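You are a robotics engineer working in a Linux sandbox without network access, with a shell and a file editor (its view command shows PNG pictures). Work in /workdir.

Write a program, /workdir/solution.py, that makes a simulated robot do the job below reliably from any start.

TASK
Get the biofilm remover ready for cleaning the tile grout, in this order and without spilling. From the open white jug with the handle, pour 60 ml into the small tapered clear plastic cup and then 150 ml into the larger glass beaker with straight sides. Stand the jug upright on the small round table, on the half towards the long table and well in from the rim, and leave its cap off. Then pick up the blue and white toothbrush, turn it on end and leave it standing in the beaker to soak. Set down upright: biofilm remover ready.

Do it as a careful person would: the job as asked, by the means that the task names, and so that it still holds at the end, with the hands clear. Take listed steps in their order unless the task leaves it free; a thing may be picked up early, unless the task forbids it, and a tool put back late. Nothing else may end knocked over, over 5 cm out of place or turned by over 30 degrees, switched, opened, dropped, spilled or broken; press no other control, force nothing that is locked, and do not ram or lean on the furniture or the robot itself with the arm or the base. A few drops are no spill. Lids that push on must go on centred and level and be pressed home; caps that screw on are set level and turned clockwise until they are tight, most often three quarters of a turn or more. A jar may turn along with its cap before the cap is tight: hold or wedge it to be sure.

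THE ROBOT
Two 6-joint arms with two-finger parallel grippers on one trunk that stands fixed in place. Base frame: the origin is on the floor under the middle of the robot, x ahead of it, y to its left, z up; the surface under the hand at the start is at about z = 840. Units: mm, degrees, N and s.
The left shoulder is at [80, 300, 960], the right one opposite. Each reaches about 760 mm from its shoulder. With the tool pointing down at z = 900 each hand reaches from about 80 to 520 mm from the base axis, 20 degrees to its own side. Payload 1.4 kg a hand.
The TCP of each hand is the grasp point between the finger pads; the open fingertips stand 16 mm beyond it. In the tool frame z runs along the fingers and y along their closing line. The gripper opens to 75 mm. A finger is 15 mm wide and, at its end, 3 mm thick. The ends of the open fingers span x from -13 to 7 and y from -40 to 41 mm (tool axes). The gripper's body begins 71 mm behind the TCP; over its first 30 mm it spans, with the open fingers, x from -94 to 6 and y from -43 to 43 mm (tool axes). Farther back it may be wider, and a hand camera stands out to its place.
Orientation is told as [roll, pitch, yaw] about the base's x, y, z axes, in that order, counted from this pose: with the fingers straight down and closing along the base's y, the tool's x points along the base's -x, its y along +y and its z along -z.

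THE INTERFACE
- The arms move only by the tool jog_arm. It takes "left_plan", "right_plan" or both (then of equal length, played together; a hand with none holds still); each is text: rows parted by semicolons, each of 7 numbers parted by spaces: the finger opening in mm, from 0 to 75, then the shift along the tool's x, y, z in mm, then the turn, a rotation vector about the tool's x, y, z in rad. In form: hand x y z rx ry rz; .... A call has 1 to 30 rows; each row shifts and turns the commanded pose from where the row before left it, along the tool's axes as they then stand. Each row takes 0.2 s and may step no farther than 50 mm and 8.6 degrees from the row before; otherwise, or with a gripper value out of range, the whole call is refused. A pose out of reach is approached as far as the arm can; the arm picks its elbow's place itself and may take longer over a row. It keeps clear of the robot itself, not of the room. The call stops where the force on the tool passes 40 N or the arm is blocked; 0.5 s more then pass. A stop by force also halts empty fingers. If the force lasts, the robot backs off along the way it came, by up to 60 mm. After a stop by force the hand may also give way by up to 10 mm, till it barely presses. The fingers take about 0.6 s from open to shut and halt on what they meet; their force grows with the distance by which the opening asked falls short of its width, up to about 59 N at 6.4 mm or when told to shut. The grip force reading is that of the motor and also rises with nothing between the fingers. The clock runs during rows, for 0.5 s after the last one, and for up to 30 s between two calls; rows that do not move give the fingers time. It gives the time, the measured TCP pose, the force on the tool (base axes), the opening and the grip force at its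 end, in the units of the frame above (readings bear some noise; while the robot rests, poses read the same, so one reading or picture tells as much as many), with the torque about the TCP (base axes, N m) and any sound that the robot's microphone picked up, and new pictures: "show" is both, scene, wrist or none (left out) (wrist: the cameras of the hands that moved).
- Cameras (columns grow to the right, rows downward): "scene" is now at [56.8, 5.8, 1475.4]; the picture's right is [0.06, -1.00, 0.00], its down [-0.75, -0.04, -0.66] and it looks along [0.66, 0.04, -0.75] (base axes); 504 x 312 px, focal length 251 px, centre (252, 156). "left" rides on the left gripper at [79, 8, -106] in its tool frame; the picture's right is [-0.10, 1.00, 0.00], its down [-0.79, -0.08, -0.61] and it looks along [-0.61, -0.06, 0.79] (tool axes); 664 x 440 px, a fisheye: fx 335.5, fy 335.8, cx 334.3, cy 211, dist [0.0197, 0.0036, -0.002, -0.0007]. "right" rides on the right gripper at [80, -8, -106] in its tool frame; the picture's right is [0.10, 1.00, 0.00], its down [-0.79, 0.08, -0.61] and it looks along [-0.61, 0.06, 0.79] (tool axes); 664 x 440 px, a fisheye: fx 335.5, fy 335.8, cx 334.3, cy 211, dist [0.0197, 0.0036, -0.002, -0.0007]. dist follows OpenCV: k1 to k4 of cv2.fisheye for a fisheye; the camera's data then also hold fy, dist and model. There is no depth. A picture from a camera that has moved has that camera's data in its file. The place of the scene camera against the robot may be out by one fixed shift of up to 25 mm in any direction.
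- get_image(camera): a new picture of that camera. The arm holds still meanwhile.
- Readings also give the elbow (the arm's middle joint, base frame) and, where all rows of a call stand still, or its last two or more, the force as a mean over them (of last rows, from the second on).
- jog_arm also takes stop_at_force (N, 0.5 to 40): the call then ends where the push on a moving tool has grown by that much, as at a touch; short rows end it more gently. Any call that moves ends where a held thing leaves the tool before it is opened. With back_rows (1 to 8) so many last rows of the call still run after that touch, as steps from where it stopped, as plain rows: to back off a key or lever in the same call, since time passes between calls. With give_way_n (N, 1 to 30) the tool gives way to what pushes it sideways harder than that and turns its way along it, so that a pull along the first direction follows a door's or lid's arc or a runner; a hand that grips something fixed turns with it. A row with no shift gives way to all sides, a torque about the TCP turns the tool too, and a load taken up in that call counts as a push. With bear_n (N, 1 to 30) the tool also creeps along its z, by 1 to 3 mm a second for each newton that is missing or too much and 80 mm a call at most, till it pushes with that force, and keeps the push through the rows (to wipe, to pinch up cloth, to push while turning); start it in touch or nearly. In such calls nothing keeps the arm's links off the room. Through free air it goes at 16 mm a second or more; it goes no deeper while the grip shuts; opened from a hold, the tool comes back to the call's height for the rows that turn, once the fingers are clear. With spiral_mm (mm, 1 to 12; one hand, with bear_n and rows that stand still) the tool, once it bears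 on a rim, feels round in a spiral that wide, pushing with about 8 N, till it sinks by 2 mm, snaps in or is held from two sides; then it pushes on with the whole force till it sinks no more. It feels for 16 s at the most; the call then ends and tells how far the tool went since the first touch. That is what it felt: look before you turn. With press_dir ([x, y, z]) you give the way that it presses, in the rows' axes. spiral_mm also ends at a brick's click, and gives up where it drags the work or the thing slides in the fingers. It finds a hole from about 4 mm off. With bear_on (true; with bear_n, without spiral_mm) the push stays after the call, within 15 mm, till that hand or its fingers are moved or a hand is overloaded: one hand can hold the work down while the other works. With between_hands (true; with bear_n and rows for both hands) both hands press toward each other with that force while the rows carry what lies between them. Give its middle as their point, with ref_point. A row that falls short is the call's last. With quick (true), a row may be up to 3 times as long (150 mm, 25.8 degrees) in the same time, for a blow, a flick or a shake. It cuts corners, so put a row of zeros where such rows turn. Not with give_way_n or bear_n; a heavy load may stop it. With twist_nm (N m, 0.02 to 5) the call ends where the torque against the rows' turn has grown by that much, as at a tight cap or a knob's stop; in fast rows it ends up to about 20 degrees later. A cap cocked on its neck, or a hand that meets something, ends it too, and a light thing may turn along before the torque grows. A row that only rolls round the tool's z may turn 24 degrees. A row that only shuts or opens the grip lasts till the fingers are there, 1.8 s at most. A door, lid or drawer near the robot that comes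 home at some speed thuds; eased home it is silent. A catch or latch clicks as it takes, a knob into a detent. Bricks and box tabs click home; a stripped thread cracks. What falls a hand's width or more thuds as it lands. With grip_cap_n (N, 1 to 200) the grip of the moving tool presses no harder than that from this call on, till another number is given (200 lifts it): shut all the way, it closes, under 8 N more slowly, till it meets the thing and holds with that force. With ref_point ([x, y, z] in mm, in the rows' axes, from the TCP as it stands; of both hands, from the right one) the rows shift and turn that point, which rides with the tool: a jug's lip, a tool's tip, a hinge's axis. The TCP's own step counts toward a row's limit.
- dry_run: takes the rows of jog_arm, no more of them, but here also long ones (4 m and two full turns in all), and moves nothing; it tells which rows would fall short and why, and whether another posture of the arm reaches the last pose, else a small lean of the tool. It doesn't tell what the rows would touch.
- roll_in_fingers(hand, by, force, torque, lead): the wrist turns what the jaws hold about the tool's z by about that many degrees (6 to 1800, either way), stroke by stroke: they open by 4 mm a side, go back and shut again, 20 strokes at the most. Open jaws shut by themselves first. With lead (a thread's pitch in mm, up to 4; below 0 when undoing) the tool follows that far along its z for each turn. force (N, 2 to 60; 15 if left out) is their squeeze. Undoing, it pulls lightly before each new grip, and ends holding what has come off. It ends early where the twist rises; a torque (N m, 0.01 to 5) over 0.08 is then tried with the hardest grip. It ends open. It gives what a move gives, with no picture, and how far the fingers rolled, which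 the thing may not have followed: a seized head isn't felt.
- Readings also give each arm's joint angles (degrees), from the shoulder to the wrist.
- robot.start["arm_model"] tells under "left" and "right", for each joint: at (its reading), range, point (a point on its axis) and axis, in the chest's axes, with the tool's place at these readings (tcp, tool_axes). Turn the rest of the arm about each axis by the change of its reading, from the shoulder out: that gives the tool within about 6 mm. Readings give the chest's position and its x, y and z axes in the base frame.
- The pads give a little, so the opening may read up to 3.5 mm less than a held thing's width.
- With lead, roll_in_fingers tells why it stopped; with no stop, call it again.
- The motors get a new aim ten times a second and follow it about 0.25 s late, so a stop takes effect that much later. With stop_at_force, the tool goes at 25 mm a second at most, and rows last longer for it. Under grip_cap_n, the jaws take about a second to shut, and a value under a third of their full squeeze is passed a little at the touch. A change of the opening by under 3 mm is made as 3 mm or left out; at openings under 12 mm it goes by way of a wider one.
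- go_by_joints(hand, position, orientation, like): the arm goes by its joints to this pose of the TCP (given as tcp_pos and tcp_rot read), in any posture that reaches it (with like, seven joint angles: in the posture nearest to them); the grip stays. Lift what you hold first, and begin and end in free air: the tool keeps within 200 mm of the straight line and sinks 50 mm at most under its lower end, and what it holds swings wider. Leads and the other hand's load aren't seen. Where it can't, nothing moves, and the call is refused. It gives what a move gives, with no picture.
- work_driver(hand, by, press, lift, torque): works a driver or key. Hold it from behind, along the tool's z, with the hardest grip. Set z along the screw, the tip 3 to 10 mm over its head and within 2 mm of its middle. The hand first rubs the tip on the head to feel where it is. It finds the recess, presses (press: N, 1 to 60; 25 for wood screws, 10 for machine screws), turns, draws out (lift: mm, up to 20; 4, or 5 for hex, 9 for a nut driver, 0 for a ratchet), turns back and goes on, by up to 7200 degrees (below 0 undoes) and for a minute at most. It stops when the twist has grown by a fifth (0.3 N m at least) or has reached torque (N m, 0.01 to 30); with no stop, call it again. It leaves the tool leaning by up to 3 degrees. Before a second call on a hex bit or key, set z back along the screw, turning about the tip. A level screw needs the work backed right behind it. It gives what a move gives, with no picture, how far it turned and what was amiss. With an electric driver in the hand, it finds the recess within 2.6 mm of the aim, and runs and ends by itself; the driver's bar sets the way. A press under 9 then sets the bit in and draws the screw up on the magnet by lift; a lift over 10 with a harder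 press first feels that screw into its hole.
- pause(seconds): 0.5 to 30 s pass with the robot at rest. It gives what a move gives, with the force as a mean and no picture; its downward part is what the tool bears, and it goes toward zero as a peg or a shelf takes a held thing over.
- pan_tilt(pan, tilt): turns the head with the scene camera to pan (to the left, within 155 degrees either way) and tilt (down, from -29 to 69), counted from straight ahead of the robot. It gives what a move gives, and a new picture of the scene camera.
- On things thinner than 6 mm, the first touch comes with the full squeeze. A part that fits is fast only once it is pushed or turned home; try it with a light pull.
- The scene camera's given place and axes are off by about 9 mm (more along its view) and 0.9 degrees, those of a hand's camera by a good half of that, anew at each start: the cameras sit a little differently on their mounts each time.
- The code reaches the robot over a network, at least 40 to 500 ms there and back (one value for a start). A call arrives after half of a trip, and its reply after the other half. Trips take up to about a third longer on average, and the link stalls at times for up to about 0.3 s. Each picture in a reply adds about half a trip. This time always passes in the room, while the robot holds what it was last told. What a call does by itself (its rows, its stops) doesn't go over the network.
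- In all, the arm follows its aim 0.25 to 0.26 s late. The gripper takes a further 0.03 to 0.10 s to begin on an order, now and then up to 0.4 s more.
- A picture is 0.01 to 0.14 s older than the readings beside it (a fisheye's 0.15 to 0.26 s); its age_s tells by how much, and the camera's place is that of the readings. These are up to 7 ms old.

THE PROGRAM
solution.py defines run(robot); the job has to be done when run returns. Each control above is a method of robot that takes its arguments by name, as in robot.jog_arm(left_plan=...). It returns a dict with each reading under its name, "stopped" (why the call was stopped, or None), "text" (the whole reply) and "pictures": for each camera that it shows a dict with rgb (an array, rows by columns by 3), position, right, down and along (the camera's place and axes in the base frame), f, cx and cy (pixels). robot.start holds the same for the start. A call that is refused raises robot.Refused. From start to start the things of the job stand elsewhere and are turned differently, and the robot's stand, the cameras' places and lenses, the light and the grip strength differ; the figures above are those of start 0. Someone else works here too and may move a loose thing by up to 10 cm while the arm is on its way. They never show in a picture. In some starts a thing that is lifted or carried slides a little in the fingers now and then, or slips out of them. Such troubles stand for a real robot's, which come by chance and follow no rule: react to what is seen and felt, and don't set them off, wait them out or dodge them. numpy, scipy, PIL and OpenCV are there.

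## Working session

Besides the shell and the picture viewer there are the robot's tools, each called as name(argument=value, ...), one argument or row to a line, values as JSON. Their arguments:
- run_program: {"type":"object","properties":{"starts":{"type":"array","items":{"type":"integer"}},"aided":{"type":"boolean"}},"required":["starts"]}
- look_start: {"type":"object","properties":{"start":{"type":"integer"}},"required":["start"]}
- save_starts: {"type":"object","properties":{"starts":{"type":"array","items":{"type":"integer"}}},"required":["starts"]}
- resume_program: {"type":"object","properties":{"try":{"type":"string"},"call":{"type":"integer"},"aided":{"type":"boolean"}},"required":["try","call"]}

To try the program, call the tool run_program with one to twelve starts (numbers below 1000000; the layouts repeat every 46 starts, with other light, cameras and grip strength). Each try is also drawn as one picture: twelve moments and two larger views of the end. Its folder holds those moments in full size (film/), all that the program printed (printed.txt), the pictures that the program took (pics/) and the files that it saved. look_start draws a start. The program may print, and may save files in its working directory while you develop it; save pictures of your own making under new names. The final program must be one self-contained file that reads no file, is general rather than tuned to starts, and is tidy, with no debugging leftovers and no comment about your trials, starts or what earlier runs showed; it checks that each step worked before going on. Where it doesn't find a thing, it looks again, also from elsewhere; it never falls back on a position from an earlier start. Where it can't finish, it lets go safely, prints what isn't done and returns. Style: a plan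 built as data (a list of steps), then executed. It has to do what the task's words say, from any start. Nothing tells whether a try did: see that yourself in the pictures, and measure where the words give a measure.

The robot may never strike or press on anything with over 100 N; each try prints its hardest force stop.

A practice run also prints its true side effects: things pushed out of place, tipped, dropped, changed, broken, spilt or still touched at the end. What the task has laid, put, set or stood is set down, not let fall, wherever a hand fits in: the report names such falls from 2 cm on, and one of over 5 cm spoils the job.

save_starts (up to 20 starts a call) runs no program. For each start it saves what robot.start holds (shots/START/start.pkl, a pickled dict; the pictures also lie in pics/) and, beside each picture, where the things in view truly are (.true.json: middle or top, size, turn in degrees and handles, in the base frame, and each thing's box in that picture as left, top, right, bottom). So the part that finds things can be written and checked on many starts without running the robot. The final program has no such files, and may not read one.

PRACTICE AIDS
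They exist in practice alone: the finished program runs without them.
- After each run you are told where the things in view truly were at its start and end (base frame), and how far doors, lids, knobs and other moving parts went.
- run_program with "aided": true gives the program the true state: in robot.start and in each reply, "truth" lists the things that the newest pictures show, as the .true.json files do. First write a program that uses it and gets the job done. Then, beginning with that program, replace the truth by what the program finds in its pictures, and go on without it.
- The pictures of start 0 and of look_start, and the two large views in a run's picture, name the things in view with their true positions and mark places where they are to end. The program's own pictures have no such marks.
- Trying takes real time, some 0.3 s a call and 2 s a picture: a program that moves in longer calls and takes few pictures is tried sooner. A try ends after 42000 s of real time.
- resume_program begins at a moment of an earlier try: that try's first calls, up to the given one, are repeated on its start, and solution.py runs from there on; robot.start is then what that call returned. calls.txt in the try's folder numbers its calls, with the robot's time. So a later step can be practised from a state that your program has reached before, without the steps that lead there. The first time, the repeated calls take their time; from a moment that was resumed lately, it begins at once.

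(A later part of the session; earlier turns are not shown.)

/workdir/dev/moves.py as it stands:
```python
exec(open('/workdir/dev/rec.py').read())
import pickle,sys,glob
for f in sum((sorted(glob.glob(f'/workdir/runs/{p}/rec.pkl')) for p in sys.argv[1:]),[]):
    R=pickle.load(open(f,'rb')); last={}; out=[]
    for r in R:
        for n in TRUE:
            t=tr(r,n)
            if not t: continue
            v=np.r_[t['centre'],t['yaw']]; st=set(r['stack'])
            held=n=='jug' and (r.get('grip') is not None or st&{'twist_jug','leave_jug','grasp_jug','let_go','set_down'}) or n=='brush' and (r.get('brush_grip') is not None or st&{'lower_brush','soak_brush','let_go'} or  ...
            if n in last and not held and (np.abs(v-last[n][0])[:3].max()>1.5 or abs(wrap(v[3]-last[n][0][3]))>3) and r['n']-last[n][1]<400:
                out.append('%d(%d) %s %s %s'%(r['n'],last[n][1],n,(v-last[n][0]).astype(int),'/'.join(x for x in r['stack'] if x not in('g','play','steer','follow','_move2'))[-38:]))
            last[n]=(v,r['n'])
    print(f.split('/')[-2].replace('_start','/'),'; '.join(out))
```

run_program(
  starts=[64,69,70,76,81,84,85,86,88,91,50,82],
  aided=true,
)

```text
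start 64: the program ran to its end; ended at 516 s after 229 calls; force stops 0; side effects: none; picture: runs/030_start64/film.png
truly, at the start (base frame, mm): biofilm remover jug middle [553.0, -182.0, 938.0], turned -137.0 degrees; dosing cup middle [711.0, -93.0, 874.0], turned -44.0 degrees; lab beaker middle [621.0, 32.0, 887.0], turned 135.0 degrees; round table end top [730.0, -158.0, 840.0], turned 135.0 degrees; toothbrush middle [516.0, -49.0, 848.0], turned -135.0 degrees; jug cap middle [594.0, -297.0, 851.0], turned 135.0 degrees; stirring rod middle [665.0, 396.0, 843.0], turned 143.0 degrees; measuring jug middle [403.0, 615.0, 912.0], turned 155.0 degrees; pail handle middle [756.0, -271.0, 912.0], turned to -0.0 degrees (shut 0.0, open 251.0); meter hood middle [625.0, 639.0, 904.0], turned to -0.0 degrees (shut 0.0, open 105.0); tablet pail middle [823.0, -204.0, 930.0], turned 135.0 degrees
truly, at the end (base frame, mm): biofilm remover jug middle [595.0, -105.0, 938.0], turned -120.0 degrees; dosing cup middle [711.0, -93.0, 874.0], turned -44.0 degrees; lab beaker middle [673.0, 9.0, 887.0], turned 135.0 degrees; round table end top [730.0, -158.0, 840.0], turned 135.0 degrees; toothbrush middle [500.0, -310.0, 848.0], turned 91.0 degrees; stirring rod middle [665.0, 396.0, 843.0], turned 143.0 degrees; jug cap middle [594.0, -297.0, 851.0], turned 135.0 degrees
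truly, parts that move: pail handle turns from 0 (shut) to 251 (open) degrees: -0 at the start, -0 to -0 on the way, -0 at the end; meter hood turns from 0 (shut) to 105 (open) degrees: -0 at the start, -0 to -0 on the way, -0 at the end

start 69: the program ran to its end; ended at 249 s after 150 calls; force stops 0; side effects: none; picture: runs/030_start69/film.png
truly, at the start (base frame, mm): biofilm remover jug middle [628.0, -156.0, 938.0], turned -150.0 degrees; dosing cup middle [717.0, -25.0, 874.0], turned -128.0 degrees; lab beaker middle [621.0, 32.0, 887.0], turned 135.0 degrees; round table end top [730.0, -158.0, 840.0], turned 135.0 degrees; toothbrush middle [513.0, -90.0, 848.0], turned -114.0 degrees; jug cap middle [594.0, -297.0, 851.0], turned 135.0 degrees; stirring rod middle [665.0, 396.0, 843.0], turned 143.0 degrees; measuring jug middle [403.0, 615.0, 912.0], turned 155.0 degrees; pail handle middle [756.0, -271.0, 912.0], turned to -0.0 degrees (shut 0.0, open 251.0); meter hood middle [625.0, 639.0, 904.0], turned to -0.0 degrees (shut 0.0, open 105.0); tablet pail middle [823.0, -204.0, 930.0], turned 135.0 degrees
truly, at the end (base frame, mm): biofilm remover jug middle [646.0, -124.0, 938.0], turned -153.0 degrees; dosing cup middle [717.0, -25.0, 874.0], turned -128.0 degrees; lab beaker middle [621.0, 32.0, 887.0], turned 135.0 degrees; round table end top [730.0, -158.0, 840.0], turned 135.0 degrees; toothbrush middle [636.0, 45.0, 931.0], turned -143.0 degrees; stirring rod middle [665.0, 396.0, 843.0], turned 143.0 degrees
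truly, parts that move: pail handle turns from 0 (shut) to 251 (open) degrees: -0 at the start, -0 to -0 on the way, -0 at the end; meter hood turns from 0 (shut) to 105 (open) degrees: -0 at the start, -0 to -0 on the way, -0 at the end

start 70: the program ran to its end; ended at 474 s after 226 calls; force stops 0; side effects: none; picture: runs/030_start70/film.png
truly, at the start (base frame, mm): biofilm remover jug middle [542.0, -172.0, 938.0], turned 119.0 degrees; dosing cup middle [699.0, -61.0, 874.0], turned 130.0 degrees; lab beaker middle [621.0, 32.0, 887.0], turned 135.0 degrees; round table end top [730.0, -158.0, 840.0], turned 135.0 degrees; toothbrush middle [516.0, -49.0, 848.0], turned -135.0 degrees; jug cap middle [594.0, -297.0, 851.0], turned 135.0 degrees; stirring rod middle [665.0, 396.0, 843.0], turned 143.0 degrees; measuring jug middle [403.0, 615.0, 912.0], turned 155.0 degrees; pail handle middle [756.0, -271.0, 912.0], turned to -0.0 degrees (shut 0.0, open 251.0); meter hood middle [625.0, 639.0, 904.0], turned to -0.0 degrees (shut 0.0, open 105.0); tablet pail middle [823.0, -204.0, 930.0], turned 135.0 degrees
truly, at the end (base frame, mm): biofilm remover jug middle [632.0, -122.0, 938.0], turned 157.0 degrees; dosing cup middle [699.0, -61.0, 874.0], turned 130.0 degrees; lab beaker middle [621.0, 32.0, 887.0], turned 135.0 degrees; round table end top [730.0, -158.0, 840.0], turned 135.0 degrees; toothbrush middle [516.0, -49.0, 848.0], turned -135.0 degrees; measuring jug middle [403.0, 615.0, 912.0], turned 155.0 degrees; stirring rod middle [665.0, 396.0, 843.0], turned 143.0 degrees; meter hood middle [625.0, 639.0, 904.0], turned to -0.0 degrees (shut 0.0, open 105.0)
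truly, parts that move: pail handle turns from 0 (shut) to 251 (open) degrees: -0 at the start, -0 to -0 on the way, -0 at the end; meter hood turns from 0 (shut) to 105 (open) degrees: -0 at the start, -0 to -0 on the way, -0 at the end

start 76: the program ran to its end; ended at 265 s after 164 calls; force stops 0; side effects: none; picture: runs/030_start76/film.png
truly, at the start (base frame, mm): biofilm remover jug middle [607.0, -112.0, 938.0], turned 149.0 degrees; dosing cup middle [757.0, 14.0, 874.0], turned -40.0 degrees; lab beaker middle [621.0, 32.0, 887.0], turned 135.0 degrees; round table end top [730.0, -158.0, 840.0], turned 135.0 degrees; toothbrush middle [516.0, -49.0, 848.0], turned -135.0 degrees; jug cap middle [594.0, -297.0, 851.0], turned 135.0 degrees; stirring rod middle [665.0, 396.0, 843.0], turned 143.0 degrees; measuring jug middle [403.0, 615.0, 912.0], turned 155.0 degrees; pail handle middle [756.0, -271.0, 912.0], turned to -0.0 degrees (shut 0.0, open 251.0); meter hood middle [625.0, 639.0, 904.0], turned to -0.0 degrees (shut 0.0, open 105.0); tablet pail middle [823.0, -204.0, 930.0], turned 135.0 degrees
truly, at the end (base frame, mm): biofilm remover jug middle [649.0, -86.0, 938.0], turned -162.0 degrees; dosing cup middle [757.0, 14.0, 874.0], turned -40.0 degrees; lab beaker middle [621.0, 32.0, 887.0], turned 135.0 degrees; round table end top [730.0, -158.0, 840.0], turned 135.0 degrees; toothbrush middle [634.0, 48.0, 931.0], turned -125.0 degrees; measuring jug middle [403.0, 615.0, 912.0], turned 155.0 degrees; stirring rod middle [665.0, 396.0, 843.0], turned 143.0 degrees; meter hood middle [625.0, 639.0, 904.0], turned to -0.0 degrees (shut 0.0, open 105.0); jug cap middle [594.0, -297.0, 851.0], turned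 135.0 degrees
truly, parts that move: pail handle turns from 0 (shut) to 251 (open) degrees: -0 at the start, -0 to -0 on the way, -0 at the end; meter hood turns from 0 (shut) to 105 (open) degrees: -0 at the start, -0 to -0 on the way, -0 at the end

start 81: the program ran to its end; ended at 245 s after 152 calls; force stops 0; side effects: none; picture: runs/030_start81/film.png
truly, at the start (base frame, mm): biofilm remover jug middle [606.0, -95.0, 938.0], turned -134.0 degrees; dosing cup middle [695.0, 26.0, 874.0], turned 144.0 degrees; lab beaker middle [621.0, 102.0, 887.0], turned 135.0 degrees; round table end top [730.0, -87.0, 840.0], turned 135.0 degrees; toothbrush middle [465.0, -75.0, 848.0], turned -140.0 degrees; jug cap middle [594.0, -226.0, 851.0], turned 135.0 degrees; stirring rod middle [665.0, 467.0, 843.0], turned 143.0 degrees; pail handle middle [756.0, -201.0, 912.0], turned to -0.0 degrees (shut 0.0, open 251.0); measuring jug middle [403.0, 686.0, 912.0], turned 155.0 degrees
truly, at the end (base frame, mm): biofilm remover jug middle [638.0, -43.0, 938.0], turned 154.0 degrees; dosing cup middle [695.0, 26.0, 874.0], turned 144.0 degrees; lab beaker middle [621.0, 102.0, 887.0], turned 135.0 degrees; round table end top [730.0, -87.0, 840.0], turned 135.0 degrees; toothbrush middle [635.0, 118.0, 931.0], turned -145.0 degrees; stirring rod middle [665.0, 467.0, 843.0], turned 143.0 degrees
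truly, parts that move: pail handle turns from 0 (shut) to 251 (open) degrees: -0 at the start, -0 to 0.4 on the way, -0 at the end

start 84: the program ran to its end; ended at 279 s after 157 calls; force stops 0; side effects: none; picture: runs/030_start84/film.png
truly, at the start (base frame, mm): biofilm remover jug middle [566.0, -224.0, 938.0], turned -173.0 degrees; dosing cup middle [672.0, -107.0, 874.0], turned -133.0 degrees; lab beaker middle [621.0, -39.0, 887.0], turned 135.0 degrees; toothbrush middle [500.0, -144.0, 848.0], turned 50.0 degrees; jug cap middle [594.0, -368.0, 851.0], turned 135.0 degrees; measuring jug middle [403.0, 544.0, 912.0], turned 155.0 degrees; stirring rod middle [665.0, 325.0, 843.0], turned 143.0 degrees; meter hood middle [625.0, 568.0, 904.0], turned to -0.0 degrees (shut 0.0, open 105.0); pail handle middle [756.0, -342.0, 912.0], turned to -0.0 degrees (shut 0.0, open 251.0); turbidity meter middle [658.0, 601.0, 858.0], turned 135.0 degrees; tablet pail middle [823.0, -275.0, 930.0], turned 135.0 degrees; pail lid middle [823.0, -275.0, 1015.0], turned 135.0 degrees
truly, at the end (base frame, mm): biofilm remover jug middle [632.0, -180.0, 938.0], turned 160.0 degrees; dosing cup middle [672.0, -107.0, 874.0], turned -133.0 degrees; lab beaker middle [621.0, -39.0, 887.0], turned 135.0 degrees; round table end top [730.0, -228.0, 840.0], turned 135.0 degrees; toothbrush middle [638.0, -30.0, 931.0], turned -156.0 degrees; measuring jug middle [403.0, 544.0, 912.0], turned 155.0 degrees; meter hood middle [625.0, 568.0, 904.0], turned to -0.0 degrees (shut 0.0, open 105.0); stirring rod middle [665.0, 325.0, 843.0], turned 143.0 degrees; jug cap middle [594.0, -368.0, 851.0], turned 135.0 degrees; turbidity meter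 middle [658.0, 601.0, 858.0], turned 135.0 degrees
truly, parts that move: meter hood turns from 0 (shut) to 105 (open) degrees: -0 at the start, -0 to -0 on the way, -0 at the end; pail handle turns from 0 (shut) to 251 (open) degrees: -0 at the start, -0 to -0 on the way, -0 at the end

start 85: the program ran to its end; ended at 296 s after 167 calls; force stops 0; side effects: none; picture: runs/030_start85/film.png
truly, at the start (base frame, mm): biofilm remover jug middle [590.0, -158.0, 938.0], turned -12.0 degrees; dosing cup middle [756.0, -28.0, 874.0], turned -44.0 degrees; lab beaker middle [621.0, 32.0, 887.0], turned 135.0 degrees; round table end top [730.0, -158.0, 840.0], turned 135.0 degrees; toothbrush middle [516.0, -49.0, 848.0], turned -135.0 degrees; jug cap middle [594.0, -297.0, 851.0], turned 135.0 degrees; stirring rod middle [665.0, 396.0, 843.0], turned 143.0 degrees; measuring jug middle [403.0, 615.0, 912.0], turned 155.0 degrees; pail handle middle [756.0, -271.0, 912.0], turned to -0.0 degrees (shut 0.0, open 251.0); meter hood middle [625.0, 639.0, 904.0], turned to -0.0 degrees (shut 0.0, open 105.0); tablet pail middle [823.0, -204.0, 930.0], turned 135.0 degrees
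truly, at the end (base frame, mm): biofilm remover jug middle [639.0, -114.0, 938.0], turned -162.0 degrees; dosing cup middle [756.0, -28.0, 874.0], turned -44.0 degrees; lab beaker middle [621.0, 32.0, 887.0], turned 135.0 degrees; round table end top [730.0, -158.0, 840.0], turned 135.0 degrees; toothbrush middle [516.0, -49.0, 848.0], turned -135.0 degrees; measuring jug middle [403.0, 615.0, 912.0], turned 155.0 degrees; stirring rod middle [665.0, 396.0, 843.0], turned 143.0 degrees; meter hood middle [625.0, 639.0, 904.0], turned to -0.0 degrees (shut 0.0, open 105.0)
truly, parts that move: pail handle turns from 0 (shut) to 251 (open) degrees: -0 at the start, -0 to -0 on the way, -0 at the end; meter hood turns from 0 (shut) to 105 (open) degrees: -0 at the start, -0 to -0 on the way, -0 at the end

start 86: the program ran to its end; ended at 399 s after 194 calls; force stops 0; side effects: none; picture: runs/030_start86/film.png
truly, at the start (base frame, mm): biofilm remover jug middle [544.0, -80.0, 938.0], turned -125.0 degrees; dosing cup middle [686.0, 10.0, 874.0], turned 153.0 degrees; lab beaker middle [621.0, 102.0, 887.0], turned 135.0 degrees; round table end top [730.0, -87.0, 840.0], turned 135.0 degrees; toothbrush middle [516.0, 21.0, 848.0], turned -135.0 degrees; jug cap middle [594.0, -226.0, 851.0], turned 135.0 degrees; stirring rod middle [665.0, 467.0, 843.0], turned 143.0 degrees; pail handle middle [756.0, -201.0, 912.0], turned to -0.0 degrees (shut 0.0, open 251.0); measuring jug middle [403.0, 686.0, 912.0], turned 155.0 degrees
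truly, at the end (base frame, mm): biofilm remover jug middle [619.0, -56.0, 938.0], turned 162.0 degrees; dosing cup middle [686.0, 10.0, 874.0], turned 153.0 degrees; lab beaker middle [621.0, 102.0, 887.0], turned 135.0 degrees; round table end top [730.0, -87.0, 840.0], turned 135.0 degrees; toothbrush middle [633.0, 119.0, 931.0], turned -127.0 degrees; stirring rod middle [665.0, 467.0, 843.0], turned 143.0 degrees
truly, parts that move: pail handle turns from 0 (shut) to 251 (open) degrees: -0 at the start, -0 to -0 on the way, -0 at the end

start 88: the program ran to its end; ended at 437 s after 242 calls; force stops 0; side effects: none; picture: runs/030_start88/film.png
truly, at the start (base frame, mm): biofilm remover jug middle [662.0, -146.0, 938.0], turned 152.0 degrees; dosing cup middle [774.0, -82.0, 874.0], turned -97.0 degrees; lab beaker middle [656.0, -4.0, 887.0], turned 135.0 degrees; round table end top [766.0, -193.0, 840.0], turned 135.0 degrees; toothbrush middle [561.0, -184.0, 848.0], turned -42.0 degrees; jug cap middle [629.0, -332.0, 851.0], turned 135.0 degrees; measuring jug middle [438.0, 580.0, 912.0], turned 155.0 degrees; stirring rod middle [700.0, 361.0, 843.0], turned 143.0 degrees; pail handle middle [792.0, -307.0, 912.0], turned to -0.0 degrees (shut 0.0, open 251.0); meter hood middle [660.0, 603.0, 904.0], turned to -0.0 degrees (shut 0.0, open 105.0)
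truly, at the end (base frame, mm): biofilm remover jug middle [672.0, -125.0, 938.0], turned 149.0 degrees; dosing cup middle [774.0, -82.0, 874.0], turned -97.0 degrees; lab beaker middle [657.0, -4.0, 887.0], turned 135.0 degrees; round table end top [766.0, -193.0, 840.0], turned 135.0 degrees; toothbrush middle [675.0, 3.0, 931.0], turned -166.0 degrees; measuring jug middle [438.0, 580.0, 912.0], turned 155.0 degrees
truly, parts that move: pail handle turns from 0 (shut) to 251 (open) degrees: -0 at the start, -0 to 2.7 on the way, -0 at the end; meter hood turns from 0 (shut) to 105 (open) degrees: -0 at the start, -0 to -0 on the way, -0 at the end

start 91: the program ran to its end; ended at 501 s after 172 calls; force stops 0; side effects: toothbrush on the floor; toothbrush was dropped, not set down; picture: runs/030_start91/film.png
truly, at the start (base frame, mm): biofilm remover jug middle [624.0, -158.0, 938.0], turned -139.0 degrees; dosing cup middle [724.0, -49.0, 874.0], turned -145.0 degrees; lab beaker middle [656.0, 67.0, 887.0], turned 135.0 degrees; toothbrush middle [556.0, -46.0, 848.0], turned -145.0 degrees; jug cap middle [629.0, -262.0, 851.0], turned 135.0 degrees; stirring rod middle [700.0, 431.0, 843.0], turned 143.0 degrees; measuring jug middle [438.0, 651.0, 912.0], turned 155.0 degrees; pail handle middle [792.0, -236.0, 912.0], turned to -0.0 degrees (shut 0.0, open 251.0)
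truly, at the end (base frame, mm): biofilm remover jug middle [660.0, -120.0, 938.0], turned 165.0 degrees; dosing cup middle [724.0, -49.0, 874.0], turned -145.0 degrees; lab beaker middle [656.0, 67.0, 887.0], turned 135.0 degrees; round table end top [766.0, -122.0, 840.0], turned 135.0 degrees; toothbrush middle [346.0, 3.0, 5.0], turned 15.0 degrees; stirring rod middle [700.0, 431.0, 843.0], turned 143.0 degrees
truly, parts that move: pail handle turns from 0 (shut) to 251 (open) degrees: -0 at the start, -0 to -0 on the way, -0 at the end

start 50: the program ran to its end; ended at 638 s after 246 calls; force stops 0; side effects: none; picture: runs/030_start50/film.png
truly, at the start (base frame, mm): biofilm remover jug middle [612.0, -193.0, 938.0], turned -109.0 degrees; dosing cup middle [733.0, -132.0, 874.0], turned 16.0 degrees; lab beaker middle [656.0, -4.0, 887.0], turned 135.0 degrees; round table end top [766.0, -193.0, 840.0], turned 135.0 degrees; toothbrush middle [552.0, -85.0, 848.0], turned -135.0 degrees; jug cap middle [629.0, -332.0, 851.0], turned 135.0 degrees; measuring jug middle [438.0, 580.0, 912.0], turned 155.0 degrees; stirring rod middle [700.0, 361.0, 843.0], turned 143.0 degrees; pail handle middle [792.0, -307.0, 912.0], turned to -0.0 degrees (shut 0.0, open 251.0); meter hood middle [660.0, 603.0, 904.0], turned to -0.0 degrees (shut 0.0, open 105.0)
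truly, at the end (base frame, mm): biofilm remover jug middle [632.0, -126.0, 938.0], turned -115.0 degrees; dosing cup middle [733.0, -132.0, 874.0], turned 16.0 degrees; lab beaker middle [656.0, -4.0, 887.0], turned 135.0 degrees; round table end top [766.0, -193.0, 840.0], turned 135.0 degrees; toothbrush middle [519.0, -297.0, 848.0], turned 91.0 degrees; measuring jug middle [438.0, 580.0, 912.0], turned 155.0 degrees; stirring rod middle [700.0, 361.0, 843.0], turned 143.0 degrees; meter hood middle [660.0, 603.0, 904.0], turned to -0.0 degrees (shut 0.0, open 105.0)
truly, parts that move: pail handle turns from 0 (shut) to 251 (open) degrees: -0 at the start, -0 to -0 on the way, -0 at the end; meter hood turns from 0 (shut) to 105 (open) degrees: -0 at the start, -0 to -0 on the way, -0 at the end

start 82: the program ran to its end; ended at 416 s after 209 calls; force stops 0; side effects: none; picture: runs/030_start82/film.png
truly, at the start (base frame, mm): biofilm remover jug middle [638.0, -173.0, 938.0], turned -46.0 degrees; dosing cup middle [774.0, -18.0, 874.0], turned -34.0 degrees; lab beaker middle [656.0, -4.0, 887.0], turned 135.0 degrees; round table end top [766.0, -193.0, 840.0], turned 135.0 degrees; toothbrush middle [530.0, -128.0, 848.0], turned 38.0 degrees; jug cap middle [629.0, -332.0, 851.0], turned 135.0 degrees; measuring jug middle [438.0, 580.0, 912.0], turned 155.0 degrees; stirring rod middle [700.0, 361.0, 843.0], turned 143.0 degrees; pail handle middle [792.0, -307.0, 912.0], turned to -0.0 degrees (shut 0.0, open 251.0); meter hood middle [660.0, 603.0, 904.0], turned to -0.0 degrees (shut 0.0, open 105.0)
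truly, at the end (base frame, mm): biofilm remover jug middle [680.0, -119.0, 938.0], turned -169.0 degrees; dosing cup middle [774.0, -18.0, 874.0], turned -34.0 degrees; lab beaker middle [657.0, -4.0, 887.0], turned 135.0 degrees; round table end top [766.0, -193.0, 840.0], turned 135.0 degrees; toothbrush middle [675.0, 3.0, 931.0], turned -169.0 degrees; stirring rod middle [700.0, 361.0, 843.0], turned 143.0 degrees; meter hood middle [660.0, 603.0, 904.0], turned to -0.0 degrees (shut 0.0, open 105.0)
truly, parts that move: pail handle turns from 0 (shut) to 251 (open) degrees: -0 at the start, -0 to -0 on the way, -0 at the end; meter hood turns from 0 (shut) to 105 (open) degrees: -0 at the start, -0 to -0 on the way, -0 at the end
```

```bash
cd /workdir; for s in 64 70 85 91 50; do echo == $s; grep -n "##" runs/030_start$s/log.txt | grep -v "LIP\|WATCH\|PLAN" | cut -c1-110 | tr '\n' ';' ; echo; tail -3 runs/030_start$s/log.txt | cut -c1-200; done; python3 dev/moves.py '030*' | cut -c1-420
```

```text
== 64
1:## survey () @0;29:## take_jug () @82;61:## pour ('cup', 60.0) @184;162:## pour ('beaker', 150.0) @368;172:      . misses beaker ## MISSED cpu 0.0 @401;303:## stand_jug () @582;352:## take_brush () @659;405:## soak_brush () @859;436:## TROUBLE the left hand has no place to watch from @946;518:## TROUBLE the left hand has no place to watch from @1205;601:## TROUBLE the left hand has no place to watch from @1460;609:## END @1528;
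228 t=512.8 jog_arm right travel/steer/play [254.0, -520.6, 1027.1] w 38.4 F [2.9, -1.7, 0.5]  @1524
229 t=516.1 jog_arm left travel/steer/play [296.6, 377.4, 1038.1] w 75.2 F [3.8, 1.3, 2.5]  @1528
## END @1528
== 70
1:## survey () @0;30:## take_jug () @89;89:## pour ('cup', 60.0) @275;172:## pour ('beaker', 150.0) @441;271:## stand_jug () @586;311:## take_brush () @663;404:## TROUBLE the toothbrush could not be picked up @816;525:## TROUBLE the toothbrush could not be picked up @1004;646:## TROUBLE the toothbrush could not be picked up @1202;650:## END @1211;
225 t=472.8 jog_arm right travel/steer/play [249.7, -518.1, 1025.7] w 38.1 F [-2.7, 5.5, -4.9]  @1210
226 t=474.0 jog_arm left travel/steer/play [320.1, 393.7, 1023.6] w 75.0 F [0.3, 0.0, 0.4]  @1211
## END @1211
== 85
1:## survey () @0;31:## take_jug () @76;83:## pour ('cup', 60.0) @237;126:## TROUBLE the jug is not seen over the cup @301;237:## TROUBLE there is no way to pour into the cup @521;381:## TROUBLE the jug is not seen over the cup @785;434:## END @877;
166 t=294.8 jog_arm right travel/steer/play [252.4, -522.2, 1021.7] w 75.0 F [3.8, -3.3, 1.3]  @875
167 t=295.7 jog_arm left travel/steer/play [289.1, 384.3, 1027.6] w 75.0 F [1.7, 0.5, 1.8]  @877
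## END @877
== 91
1:## survey () @0;29:## take_jug () @88;60:## pour ('cup', 60.0) @198;164:## pour ('beaker', 150.0) @368;263:## stand_jug () @514;303:## take_brush () @582;326:## DROPPED @663;385:## TROUBLE the brush was not found @900;442:## TROUBLE the brush was not found @1122;499:## TROUBLE the brush was not found @1340;503:## END @1368;
171 t=499.5 jog_arm right travel/steer/play [252.1, -519.3, 1026.9] w 75.0 F [2.6, -0.8, 0.8]  @1366
172 t=500.6 jog_arm left travel/steer/play [307.0, 368.7, 1024.6] w 75.0 F [3.2, 1.9, 1.7]  @1367
## END @1368
== 50
1:## survey () @0;30:## take_jug () @66;62:## pour ('cup', 60.0) @187;170:## pour ('beaker', 150.0) @387;269:## stand_jug () @548;313:## take_brush () @639;367:## soak_brush () @819;399:## TROUBLE the left hand has no place to watch from @919;464:## DROPPED @1116;542:## TROUBLE the left hand has no place to watch from @1311;608:      . misses cup ## MISSED cpu 0.0 @1516;656:## TROUBLE the left hand has no place to watch from @1624;664:## END @1713;
245 t=634.6 jog_arm right travel/steer/play [252.7, -520.4, 1028.5] w 38.1 F [4.0, -4.2, 3.7]  @1709
246 t=637.8 jog_arm left travel/steer/play [307.9, 377.0, 1023.8] w 75.0 F [1.6, -0.4, 0.9]  @1713
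## END @1713
030/50 
030/64 60(59) beaker [ 52 -23   0   0] watch/travel
030/69 
030/70 
030/76 
030/81 
030/82 117(116) brush [26 15  0  0] take_brush/grasp_brush/travel
030/84 109(108) brush [ 19 -27   0  -4] take_brush/grasp_brush/settle
030/85 
030/86 
030/88 
030/91 
```

```bash
cd /workdir; cat dev/lg.sh; sed -n 405,440p runs/030_start64/log.txt | cut -c1-190; echo; sed -n 367,400p runs/030_start50/log.txt | cut -c1-190
```

```text
#!/bin/bash
# lg.sh RUN FROM TO : compact log between call numbers
awk -v a=$2 -v b=$3 '{ if ($1 ~ /^[0-9]+$/) n=$1; if (n>=a && n<=b) print }' /workdir/runs/$1/log.txt | sed -E 's/ cpu [0-9.]+//; s/ @[0-9]+$//; s/^ +//; s/jog_arm //; s/\/follow\/play//; s/\/play//; s/get_image \{.camera.: .([a-z]+).\}/IMG \1/; s/ F \[[^]]*\]//; s/\[ +/[/g; s/  +/ /g; s/level_by_planks/planks/' | grep -v "^load err" | cut -c1-${4:-150}
## soak_brush () @859
150 t=255.3 jog_arm left travel/steer/play [537.7, 140.0, 1005.6] w 75.2 F [-6.9, 0.9, -2.3]  @868
151 t=256.6 pause right g/watch/wait [477.5, -354.3, 892.3] w 14.4 F [1.2, 1.1, -2.3]  @871
152 get_image {'camera': 'left'} g/watch/look/picture @874
      . register 0.76 2.20 turn [ 0.1  2.  -0.5] shift [10.9  5.  -3.2] cpu 1.3 @876
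      . nudge beaker 0.56 moved [ 3.3 -1.5] err [11.7 -8.2]  cpu 0.0 @876
      . nudge cup 0.36 moved [ 0.6 -3.2] err [  8.  -10.4]  cpu 0.0 @876
      . nudge jug 0.95 moved [-1.3 -3.1] err [ 9.5 -6.5] -1 cpu 0.1 @876
      . nudge glimpse 0.60 cpu 0.0 @876
      . misses beaker False cpu 0.0 @876
      . nudge glimpse 0.37 cpu 0.0 @876
      . misses cup False cpu 0.0 @876
      . locate beaker 0.61 moved [0.1 0.6 1. ] turn  cpu 0.3 @877
      . watch ## WATCH beaker az 132 dist 329 high 158 cpu 2.1 @877
153 t=276.9 jog_arm right follow/steer/play [668.2, 4.1, 1099.5] w 14.4 F [-4.5, -2.8, -1.6]  @929
154 t=277.8 jog_arm right follow/steer/play [669.4, 5.1, 1082.9] w 14.4 F [0.6, 1.0, -0.7]  @931
155 t=278.7 jog_arm right settle/steer/play [671.1, 3.0, 1099.8] w 14.4 F [-5.2, -3.6, -2.2]  @933
156 t=279.6 jog_arm right settle/steer/play [672.7, 3.6, 1086.5] w 14.4 F [-4.3, -2.6, -2.2]  @935
157 t=281.1 jog_arm left travel/steer/play [559.4, 139.7, 1025.3] w 75.2 F [-10.1, 0.7, -3.9]  @939
158 t=282.4 pause right g/watch/wait [672.7, 3.4, 1086.9] w 14.4 F [0.6, 1.4, -0.5]  @942
159 get_image {'camera': 'left'} g/watch/look/picture @944
      . register 0.82 2.37 turn [ 0.2  2.1 -0.7] shift [10.7  3.6 -0.8] cpu 1.2 @946
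      . nudge beaker 0.51 moved [ 1.  -0.2] err [11.4 -7.8]  cpu 0.0 @946
      . nudge cup 0.39 moved [-0.6  2. ] err [ 7.2 -7.1]  cpu 0.0 @946
      . nudge jug 0.93 moved [-0.6 -1. ] err [ 9.4 -6.2] -1 cpu 0.1 @946
      . nudge glimpse 0.57 cpu 0.0 @946
      . misses beaker False cpu 0.0 @946
      . nudge glimpse 0.39 cpu 0.0 @946
      . misses cup False cpu 0.0 @946
      . locate beaker 0.59 moved [-1.2  1.8  1.8] turn  cpu 0.2 @946
      . watch ## WATCH beaker az 127 dist 312 high 189 cpu 1.9 @946
## TROUBLE the left hand has no place to watch from @946
160 t=304.5 jog_arm right follow/steer/play [498.6, -344.2, 903.2] w 14.0 F [-5.8, 2.9, -1.4]  @1012
161 t=306.4 jog_arm right follow/steer/play [500.0, -344.5, 856.9] w 14.0 F [2.7, -0.9, 2.8]  @1017
162 t=308.0 jog_arm right lower_brush/grip/play [508.1, -346.8, 858.1] w 38.0 F [2.9, -1.2, 3.4]  @1020
163 t=309.5 jog_arm right follow/steer/play [496.8, -342.8, 899.3] w 38.4 F [5.6, -1.2, -1.6]  @1022

## soak_brush () @819
138 t=274.1 jog_arm left travel/steer/play [522.4, 115.8, 1009.2] w 75.0 F [-7.1, 0.8, -1.9]  @830
139 t=275.6 pause right g/watch/wait [554.2, -398.4, 902.3] w 14.5 F [-3.9, 1.2, -0.9]  @834
140 get_image {'camera': 'left'} g/watch/look/picture @837
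      . register 0.82 2.17 turn [-1.1 -0.9  2.2] shift [-8.6  1.4  4.8] cpu 1.4 @839
      . nudge cap 0.29 moved [-9.6 27.3] err [-10.8  25.8]  cpu 0.0 @839
      . nudge beaker 0.61 moved [-1.4  0.4] err [-2.2  4.7]  cpu 0.0 @839
      . nudge cup 0.15 moved [-2.4  1.4] err [-4.4  5.9]  cpu 0.0 @839
      . nudge jug 0.88 moved [0.6 2.8] err [-1.   2.9] -1 cpu 0.1 @839
      . nudge glimpse 0.64 cpu 0.0 @839
      . misses beaker False cpu 0.0 @839
      . nudge glimpse 0.15 cpu 0.0 @839
      . misses cup False cpu 0.0 @839
      . locate beaker 0.65 moved [-1.6  1.2  1.1] turn  cpu 0.3 @839
      . watch ## WATCH beaker az 137 dist 311 high 185 cpu 2.3 @839
141 t=297.1 jog_arm right follow/steer/play [644.1, -6.6, 1109.8] w 14.5 F [-10.3, -7.0, -2.5]  @899
142 t=298.2 jog_arm right follow/steer/play [645.3, -5.5, 1102.4] w 14.5 F [-3.6, -2.7, 0.5]  @902
143 t=299.4 jog_arm right settle/steer/play [646.6, -1.8, 1093.3] w 14.5 F [3.7, 2.4, 2.3]  @905
144 t=300.9 jog_arm left travel/steer/play [522.6, 115.0, 1010.4] w 75.0 F [-1.9, 0.8, -1.0]  @909
145 t=302.4 pause right g/watch/wait [646.6, -1.7, 1092.8] w 14.5 F [-0.1, 0.7, 2.8]  @913
146 get_image {'camera': 'left'} g/watch/look/picture @917
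      . register 0.77 2.26 turn [-1.4 -0.9  1.8] shift [-5.4  2.8  2.7] cpu 1.3 @918
      . nudge cap 0.30 moved [-9.6 25.4] err [-10.8  23.9]  cpu 0.0 @918
      . nudge beaker 0.63 moved [-0.4  0.2] err [-2.   4.7]  cpu 0.0 @918
      . nudge cup 0.19 moved [ 1. -0.] err [-0.9  4.5]  cpu 0.0 @918
      . nudge jug 0.86 moved [0.2 1.5] err [-1.1  3.3] -1 cpu 0.1 @918
      . nudge glimpse 0.65 cpu 0.0 @918
      . misses beaker False cpu 0.0 @918
      . nudge glimpse 0.19 cpu 0.0 @918
      . misses cup False cpu 0.0 @918
      . locate beaker 0.66 moved [-0.7  0.6  0.4] turn  cpu 0.2 @919
      . watch ## WATCH beaker az 136 dist 309 high 186 cpu 2.1 @919
## TROUBLE the left hand has no place to watch from @919
147 t=321.7 jog_arm right follow/steer/play [521.5, -357.9, 903.4] w 14.5 F [-7.9, 0.6, -0.6]  @968
```

```bash
cd /workdir; sed -n 311,345p runs/030_start70/log.txt | cut -c1-170; echo; sed -n 303,330p runs/030_start91/log.txt | cut -c1-190
```

```text
## take_brush () @663
115 t=208.2 jog_arm right travel/steer/play [437.5, -95.3, 962.8] w 75.0 F [9.8, 3.8, 2.9]  @669
116 get_image {'camera': 'right'} see/look_at/look/picture @671
      . register 0.93 2.08 turn [ 1.2 -5.3  3. ] shift [ 2.1 -4.2 -2.1] cpu 1.1 @674
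      . nudge brush 2.11 moved [2.1 2.4] err [ 1.1 -9.2] 0 cpu 0.0 @674
      . nudge cap 0.53 moved [-1.6  1.2] err [-11.7   1.1]  cpu 0.0 @674
      . nudge beaker 0.49 moved [-0.4 -0.8] err [ 1.2 -5.4]  cpu 0.0 @674
      . search brush 2.12 err [ -5.9 -11.1] 0 cpu 0.2 @674
      . nudge brush 2.11 moved [1.  1.1] err [ -6.1 -11.2] 0 cpu 0.0 @674
      . find brush True err [ -5.9 -11.1] 0 cpu 0.2 @674
117 t=213.9 jog_arm right travel/steer/play [504.6, -61.8, 894.2] w 38.1 F [-5.8, -1.9, 0.8]  @682
118 t=215.0 jog_arm right settle/steer/play [510.9, -58.8, 895.9] w 38.1 F [-5.5, -2.1, 0.1]  @684
119 get_image {'camera': 'right'} attempt/take_brush/grasp_brush/picture @687
      . search brush 1.26 err [-30.9 -43.9] 4 cpu 0.3 @687
      . nudge brush 0.92 moved [-19.9 -23.9] err [-25.9 -35. ] 2 cpu 0.0 @687
      . find brush True err [-30.9 -43.9] 4 cpu 0.3 @687
120 t=219.0 jog_arm right travel/steer/play [420.5, -116.4, 955.8] w 75.0 F [-4.4, -3.6, -2.3]  @692
121 get_image {'camera': 'right'} see/look_at/look/picture @695
      . register 0.89 1.38 turn [ 1.1 -5.5  2.9] shift [-3.5 -7.2 -2.3] cpu 1.2 @697
      . nudge brush 1.60 moved [19.6 26.3] err [-11.3 -17.6] -1 cpu 0.0 @697
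      . nudge cap 0.53 moved [-1.3  1.7] err [-19.7   0.1]  cpu 0.0 @697
      . nudge beaker 0.42 moved [ 0.6 -0.5] err [-5.4 -7.8]  cpu 0.0 @697
      . search brush 2.09 err [ -7.3 -10.1] 0 cpu 0.2 @697
      . nudge brush 1.32 moved [15.1 21.7] err [-18.  -21.1] 1 cpu 0.0 @697
      . find brush True err [ -7.3 -10.1] 0 cpu 0.2 @697
122 t=224.9 jog_arm right travel/steer/play [502.6, -60.7, 895.1] w 38.1 F [-4.9, -2.2, 0.7]  @705
123 t=226.2 jog_arm right settle/steer/play [510.2, -58.1, 896.1] w 38.1 F [-7.9, -3.0, 1.3]  @707
124 get_image {'camera': 'right'} attempt/take_brush/grasp_brush/picture @710
      . search brush 1.26 err [-30.8 -44. ] 4 cpu 0.2 @710
      . nudge brush 0.94 moved [-18.4 -26.9] err [-25.7 -37. ] 3 cpu 0.0 @710
      . find brush True err [-30.8 -44. ] 4 cpu 0.2 @710
125 t=230.0 jog_arm right travel/steer/play [416.6, -118.1, 956.5] w 75.0 F [-3.1, -1.2, -1.5]  @715
126 get_image {'camera': 'right'} see/look_at/look/picture @718
      . register 0.96 1.29 turn [ 1.1 -5.5  2.9] shift [-4.3 -6.9 -2.4] cpu 1.2 @721
      . nudge brush 1.73 moved [21.5 29.7] err [ -9.3 -14.3] -0 cpu 0.0 @721

## take_brush () @582
108 t=172.8 jog_arm right travel/steer/play [464.4, -86.7, 959.6] w 74.8 F [9.2, 4.7, 1.8]  @589
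109 get_image {'camera': 'right'} see/look_at/look/picture @591
      . register 0.93 1.52 turn [-0.4  0.7 -5.5] shift [-6.9  3.9  3.9] cpu 1.1 @596
      . nudge brush 2.08 moved [ 1.6 -0.2] err [4.3 0.8] -0 cpu 0.0 @596
      . nudge cap 0.53 moved [ 2.  -4.1] err [ 5.8 -1.2]  cpu 0.0 @596
      . nudge beaker 0.42 moved [-0.6  0.5] err [3.8 4.6]  cpu 0.0 @596
      . nudge cup 0.19 moved [-1.2 -0.2] err [4.3 2.8]  cpu 0.0 @596
      . search brush 2.08 err [6.4 6.7] -0 cpu 0.2 @597
      . nudge brush 2.08 moved [ 0.7 -0.1] err [6.3 6.7] -0 cpu 0.0 @597
      . find brush True err [6.4 6.7] -0 cpu 0.3 @597
110 t=177.3 jog_arm right travel/steer/play [563.2, -36.9, 907.1] w 37.8 F [-0.6, 0.8, 2.1]  @602
111 t=178.5 jog_arm right settle/steer/play [563.5, -38.9, 897.7] w 37.8 F [1.4, 1.3, 2.2]  @604
112 get_image {'camera': 'right'} attempt/take_brush/grasp_brush/picture @607
      . search brush 1.21 err [30.5 17.4] -1 cpu 0.2 @607
      . nudge brush 1.05 moved [13.9  3.7] err [20.3 10.5] -1 cpu 0.0 @607
      . find brush True err [30.5 17.4] -1 cpu 0.3 @607
113 t=181.1 jog_arm right follow/steer/play [582.5, -30.7, 861.3] w 37.8 F [-7.5, -2.4, 2.0]  @610
114 t=182.2 jog_arm right settle/steer/play [587.9, -27.4, 865.8] w 37.8 F [-9.1, -3.5, 1.4]  @612
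115 t=184.0 jog_arm right follow/steer/play [589.0, -27.5, 859.6] w 37.8 F [-0.6, -0.8, 11.5]  @615
116 t=186.8 jog_arm right grasp_brush/grip/play [589.3, -28.4, 859.4] w 14.3 F [-3.5, -1.5, 11.2]  @621
117 t=188.6 jog_arm right follow/steer/play [578.3, -38.1, 889.0] w 14.3 F [0.9, 1.7, -1.6]  @626
118 t=200.9 jog_arm right follow/steer/play [499.6, -70.0, 924.1] w 0.0 F [-1.0, -0.6, 0.0] STOPPED stopped in row 5 (right hand): the held thing left the tool; the commanded pose is now the
## DROPPED @663
119 t=202.7 pause right attempt/let_go/wait [499.6, -70.0, 924.2] w 0.0 F [-0.1, 0.2, -0.2]  @666
120 t=203.8 jog_arm left travel/steer/play [298.7, 358.0, 1027.9] w 75.0 F [2.5, 0.0, 1.1]  @668
121 t=208.6 jog_arm right travel/steer/play [250.0, -519.9, 1023.5] w 75.0 F [-1.2, 1.4, -2.2]  @675
122 t=209.9 pan_tilt right _att2/attempt/survey [249.3, -519.8, 1024.6] w 75.0 F [-0.2, 0.2, -1.3]  @678
```

```bash
cd /workdir; sed -n 83,128p runs/030_start85/log.txt | grep -v "load err" | cut -c1-230; grep -c DROPPED runs/02[6-9]*/log.txt runs/030*/log.txt | grep -v ":0"; for f in $(grep -l DROPPED runs/02[6-9]*/log.txt runs/030*/log.txt); do echo $f; grep -B2 DROPPED $f | grep -v "load err\|DROPPED\|^--" | tail -2| cut -c1-130; done
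```

```text
## pour ('cup', 60.0) @237
 36 t=81.7 jog_arm left travel/steer/play [621.2, 145.7, 1024.4] w 75.0 F [-12.6, 1.8, -4.9]  @257
 37 t=82.9 pause right g/watch/wait [599.7, -168.0, 1001.4] w 60.1 F [1.6, -0.5, -10.9]  @261
 38 get_image {'camera': 'left'} g/watch/look/picture @265
      . register 0.96 2.49 turn [-4.   0.2  0.1] shift [ 5.4  6.3 -2.2] cpu 1.0 @266
      . nudge brush 2.01 moved [-2.1 -2.7] err [2.7 1.7] -1 cpu 0.0 @266
      . nudge cap -0.00 moved [0. 0.] err [2.2 3.2]  cpu 0.0 @266
      . nudge beaker 0.39 moved [-0.3 -1.5] err [4.  6.6]  cpu 0.0 @266
      . nudge cup 0.58 moved [-0.5  4.1] err [2.6 8.8]  cpu 0.0 @266
      . nudge glimpse 0.62 cpu 0.0 @266
      . misses cup False cpu 0.0 @266
      . nudge glimpse 0.69 cpu 0.0 @266
      . misses beaker False cpu 0.0 @266
      . locate cup 0.63 moved [-2.4  4.2  2.4] turn  cpu 0.2 @266
      . watch ## WATCH cup az 126 dist 342 high 190 cpu 2.5 @266
      . prepare ## PLAN cup side 75 heading -8 lip z 119 onset 71.0 grip [-26.1  -0.3 127.3] cpu 2.8 @266
 39 t=85.6 go_by_joints right _move2/move/jump [601.0, -167.6, 1007.3] w 60.1 F [2.1, -0.9, -10.8]  @272
 40 get_image {'camera': 'right'} carry/g/see_load/picture @274
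      . locate jug 0.83 moved [-0.2 -0.1 -0.2] turn [ 0.3 -0.4  0. ] cpu 0.2 @274
      . see_load True grip [-25.9  -0.5 127.4] pivot [ 0.7  0.9 -0. ] cpu 0.2 @274
 41 t=87.2 go_by_joints right _move2/move/jump [611.3, -149.0, 1026.8] w 60.1 F [5.9, 1.1, -9.3]  @278
 42 get_image {'camera': 'right'} carry/g/see_load/picture @281
      . locate jug 0.80 moved [-0.3  0.1  1.4] turn [ 1.1 -0.6  0.3] cpu 0.2 @281
      . see_load True grip [-25.8  -0.3 126. ] pivot [0.2 2.1 0. ] cpu 0.2 @281
 43 t=88.8 go_by_joints right _move2/move/jump [630.2, -117.2, 1005.6] w 60.1 F [-11.5, -5.1, -9.3]  @284
 44 get_image {'camera': 'right'} carry/g/see_load/picture @287
      . locate jug 0.79 moved [-0.1 -0.3 -0.5] turn [ 0.1  0.6 -0.3] cpu 0.2 @288
      . see_load True grip [-25.6  -0.3 126.6] pivot [-0.   1.5 -0. ] cpu 0.3 @288
 45 t=91.0 go_by_joints right _move2/move/jump [683.4, -56.7, 996.5] w 60.1 F [-4.7, -3.2, -7.2]  @294
 46 get_image {'camera': 'right'} attempt/pour/aim_lip/picture @297
 47 get_image {'camera': 'left'} attempt/pour/aim_lip/picture @300
      . locate jug 0.76 moved [ 0.3 -1.7 -2.3] turn [ 0.5  0.5 -0.8] cpu 0.2 @300
      . see_load True grip [-26.8  -0.7 129.2] pivot [-0.5  0.6 -0.1] cpu 0.2 @300
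      . is_gone False -0.006 cpu 0.0 @300
      . locate jug 0.26 moved [ -1.1 -25.1   1.6] turn [-3.5 -2.7  2.1] cpu 0.3 @300
      . locate jug 0.35 moved [ 10.2 -16.6  36.7] turn [ 3.  -3.7  1.3] cpu 0.2 @300
      . locate cup 0.24 moved [25.9 38.6 28.9] turn  cpu 0.1 @301
      . fuse [0. 0. 0.] from [] cpu 0.0 @301
      . sight_lip ## LIP cup true lip-vessel [ -1.   11.7 222.1] believed-true [  1.6 -16.8 -58.7] tilt 47.1 true 38.1 turn err [-7.   6.2  1.6] cpu 0.6 @301
## TROUBLE the jug is not seen over the cup @301
 48 t=93.1 go_by_joints right _move2/move/jump [684.7, -57.5, 1004.5] w 60.1 F [-4.3, -3.1, -9.5]  @305
runs/026_start12/log.txt:1
runs/026_start26/log.txt:1
runs/027_start6/log.txt:1
runs/029_start38/log.txt:1
runs/030_start50/log.txt:1
runs/030_start82/log.txt:2
runs/030_start86/log.txt:2
runs/030_start88/log.txt:2
runs/030_start91/log.txt:1
runs/026_start12/log.txt
      . see_load True grip [-15.1   1.9 121.5] pivot [-0.3 14.1 -0.6] cpu 0.2 @142
 32 t=56.2 go_by_joints right _move2/move/jump [667.3, -167.4, 1082.2] w 61.0 F [1.9, 0.0, -0.7]  @145
runs/026_start26/log.txt
264 t=337.7 jog_arm right grasp_brush/follow/play [520.7, -59.7, 891.2] w 14.5 F [-0.5, 0.0, -2.6]  @3004
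265 t=344.2 jog_arm right travel/follow/play [492.4, -272.2, 909.6] w 0.0 F [0.4, 0.0, -0.3] STOPPED stopped in row 22 (right hand
runs/027_start6/log.txt
175 t=197.9 jog_arm right grasp_brush/follow/play [551.0, -80.6, 892.8] w 13.3 F [1.4, 1.5, -1.9]  @2529
176 t=201.2 jog_arm right travel/follow/play [450.8, -136.7, 917.4] w 0.0 F [-0.5, 0.3, 0.2] STOPPED stopped in row 6 (right hand)
runs/029_start38/log.txt
      . see_load True grip [-16.2   2.  111.8] pivot [ 0.9 12.3  0.2] cpu 0.2 @205
 25 t=73.1 go_by_joints right _move2/move/jump [576.4, -222.6, 1101.6] w 60.9 F [0.3, -0.3, -0.2]  @210
runs/030_start50/log.txt
172 t=392.2 jog_arm right follow/steer/play [520.7, -369.3, 897.9] w 9.4 F [-4.7, 1.3, -2.5]  @1112
173 t=393.8 jog_arm left travel/steer/play [306.8, 385.7, 1026.1] w 75.0 F [-1.0, 0.0, 0.3] STOPPED stopped in row 1 (right hand):
runs/030_start82/log.txt
      . watch ## WATCH beaker az 161 dist 299 high 143 cpu 1.8 @934
166 t=309.4 jog_arm right follow/steer/play [566.4, -348.9, 925.2] w 0.0 F [-1.1, -0.5, -1.1] STOPPED stopped in row 8 (right hand
runs/030_start86/log.txt
156 t=294.9 jog_arm right grasp_brush/grip/play [530.5, -264.4, 856.0] w 14.3 F [3.1, -0.1, 5.7]  @928
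157 t=297.1 jog_arm right follow/steer/play [526.3, -270.3, 902.9] w 0.0 F [1.5, -0.1, 0.3] STOPPED stopped in row 5 (right hand):
runs/030_start88/log.txt
      . see_load True grip [ -6.7  -2.3 108.2] pivot [-0.4 14.8 -0.1] cpu 0.2 @491
 84 t=174.1 go_by_joints right _move2/move/jump [693.2, -157.2, 1071.3] w 60.5 F [1.7, 0.1, -1.3]  @495
runs/030_start91/log.txt
117 t=188.6 jog_arm right follow/steer/play [578.3, -38.1, 889.0] w 14.3 F [0.9, 1.7, -1.6]  @626
118 t=200.9 jog_arm right follow/steer/play [499.6, -70.0, 924.1] w 0.0 F [-1.0, -0.6, 0.0] STOPPED stopped in row 5 (right hand):
```

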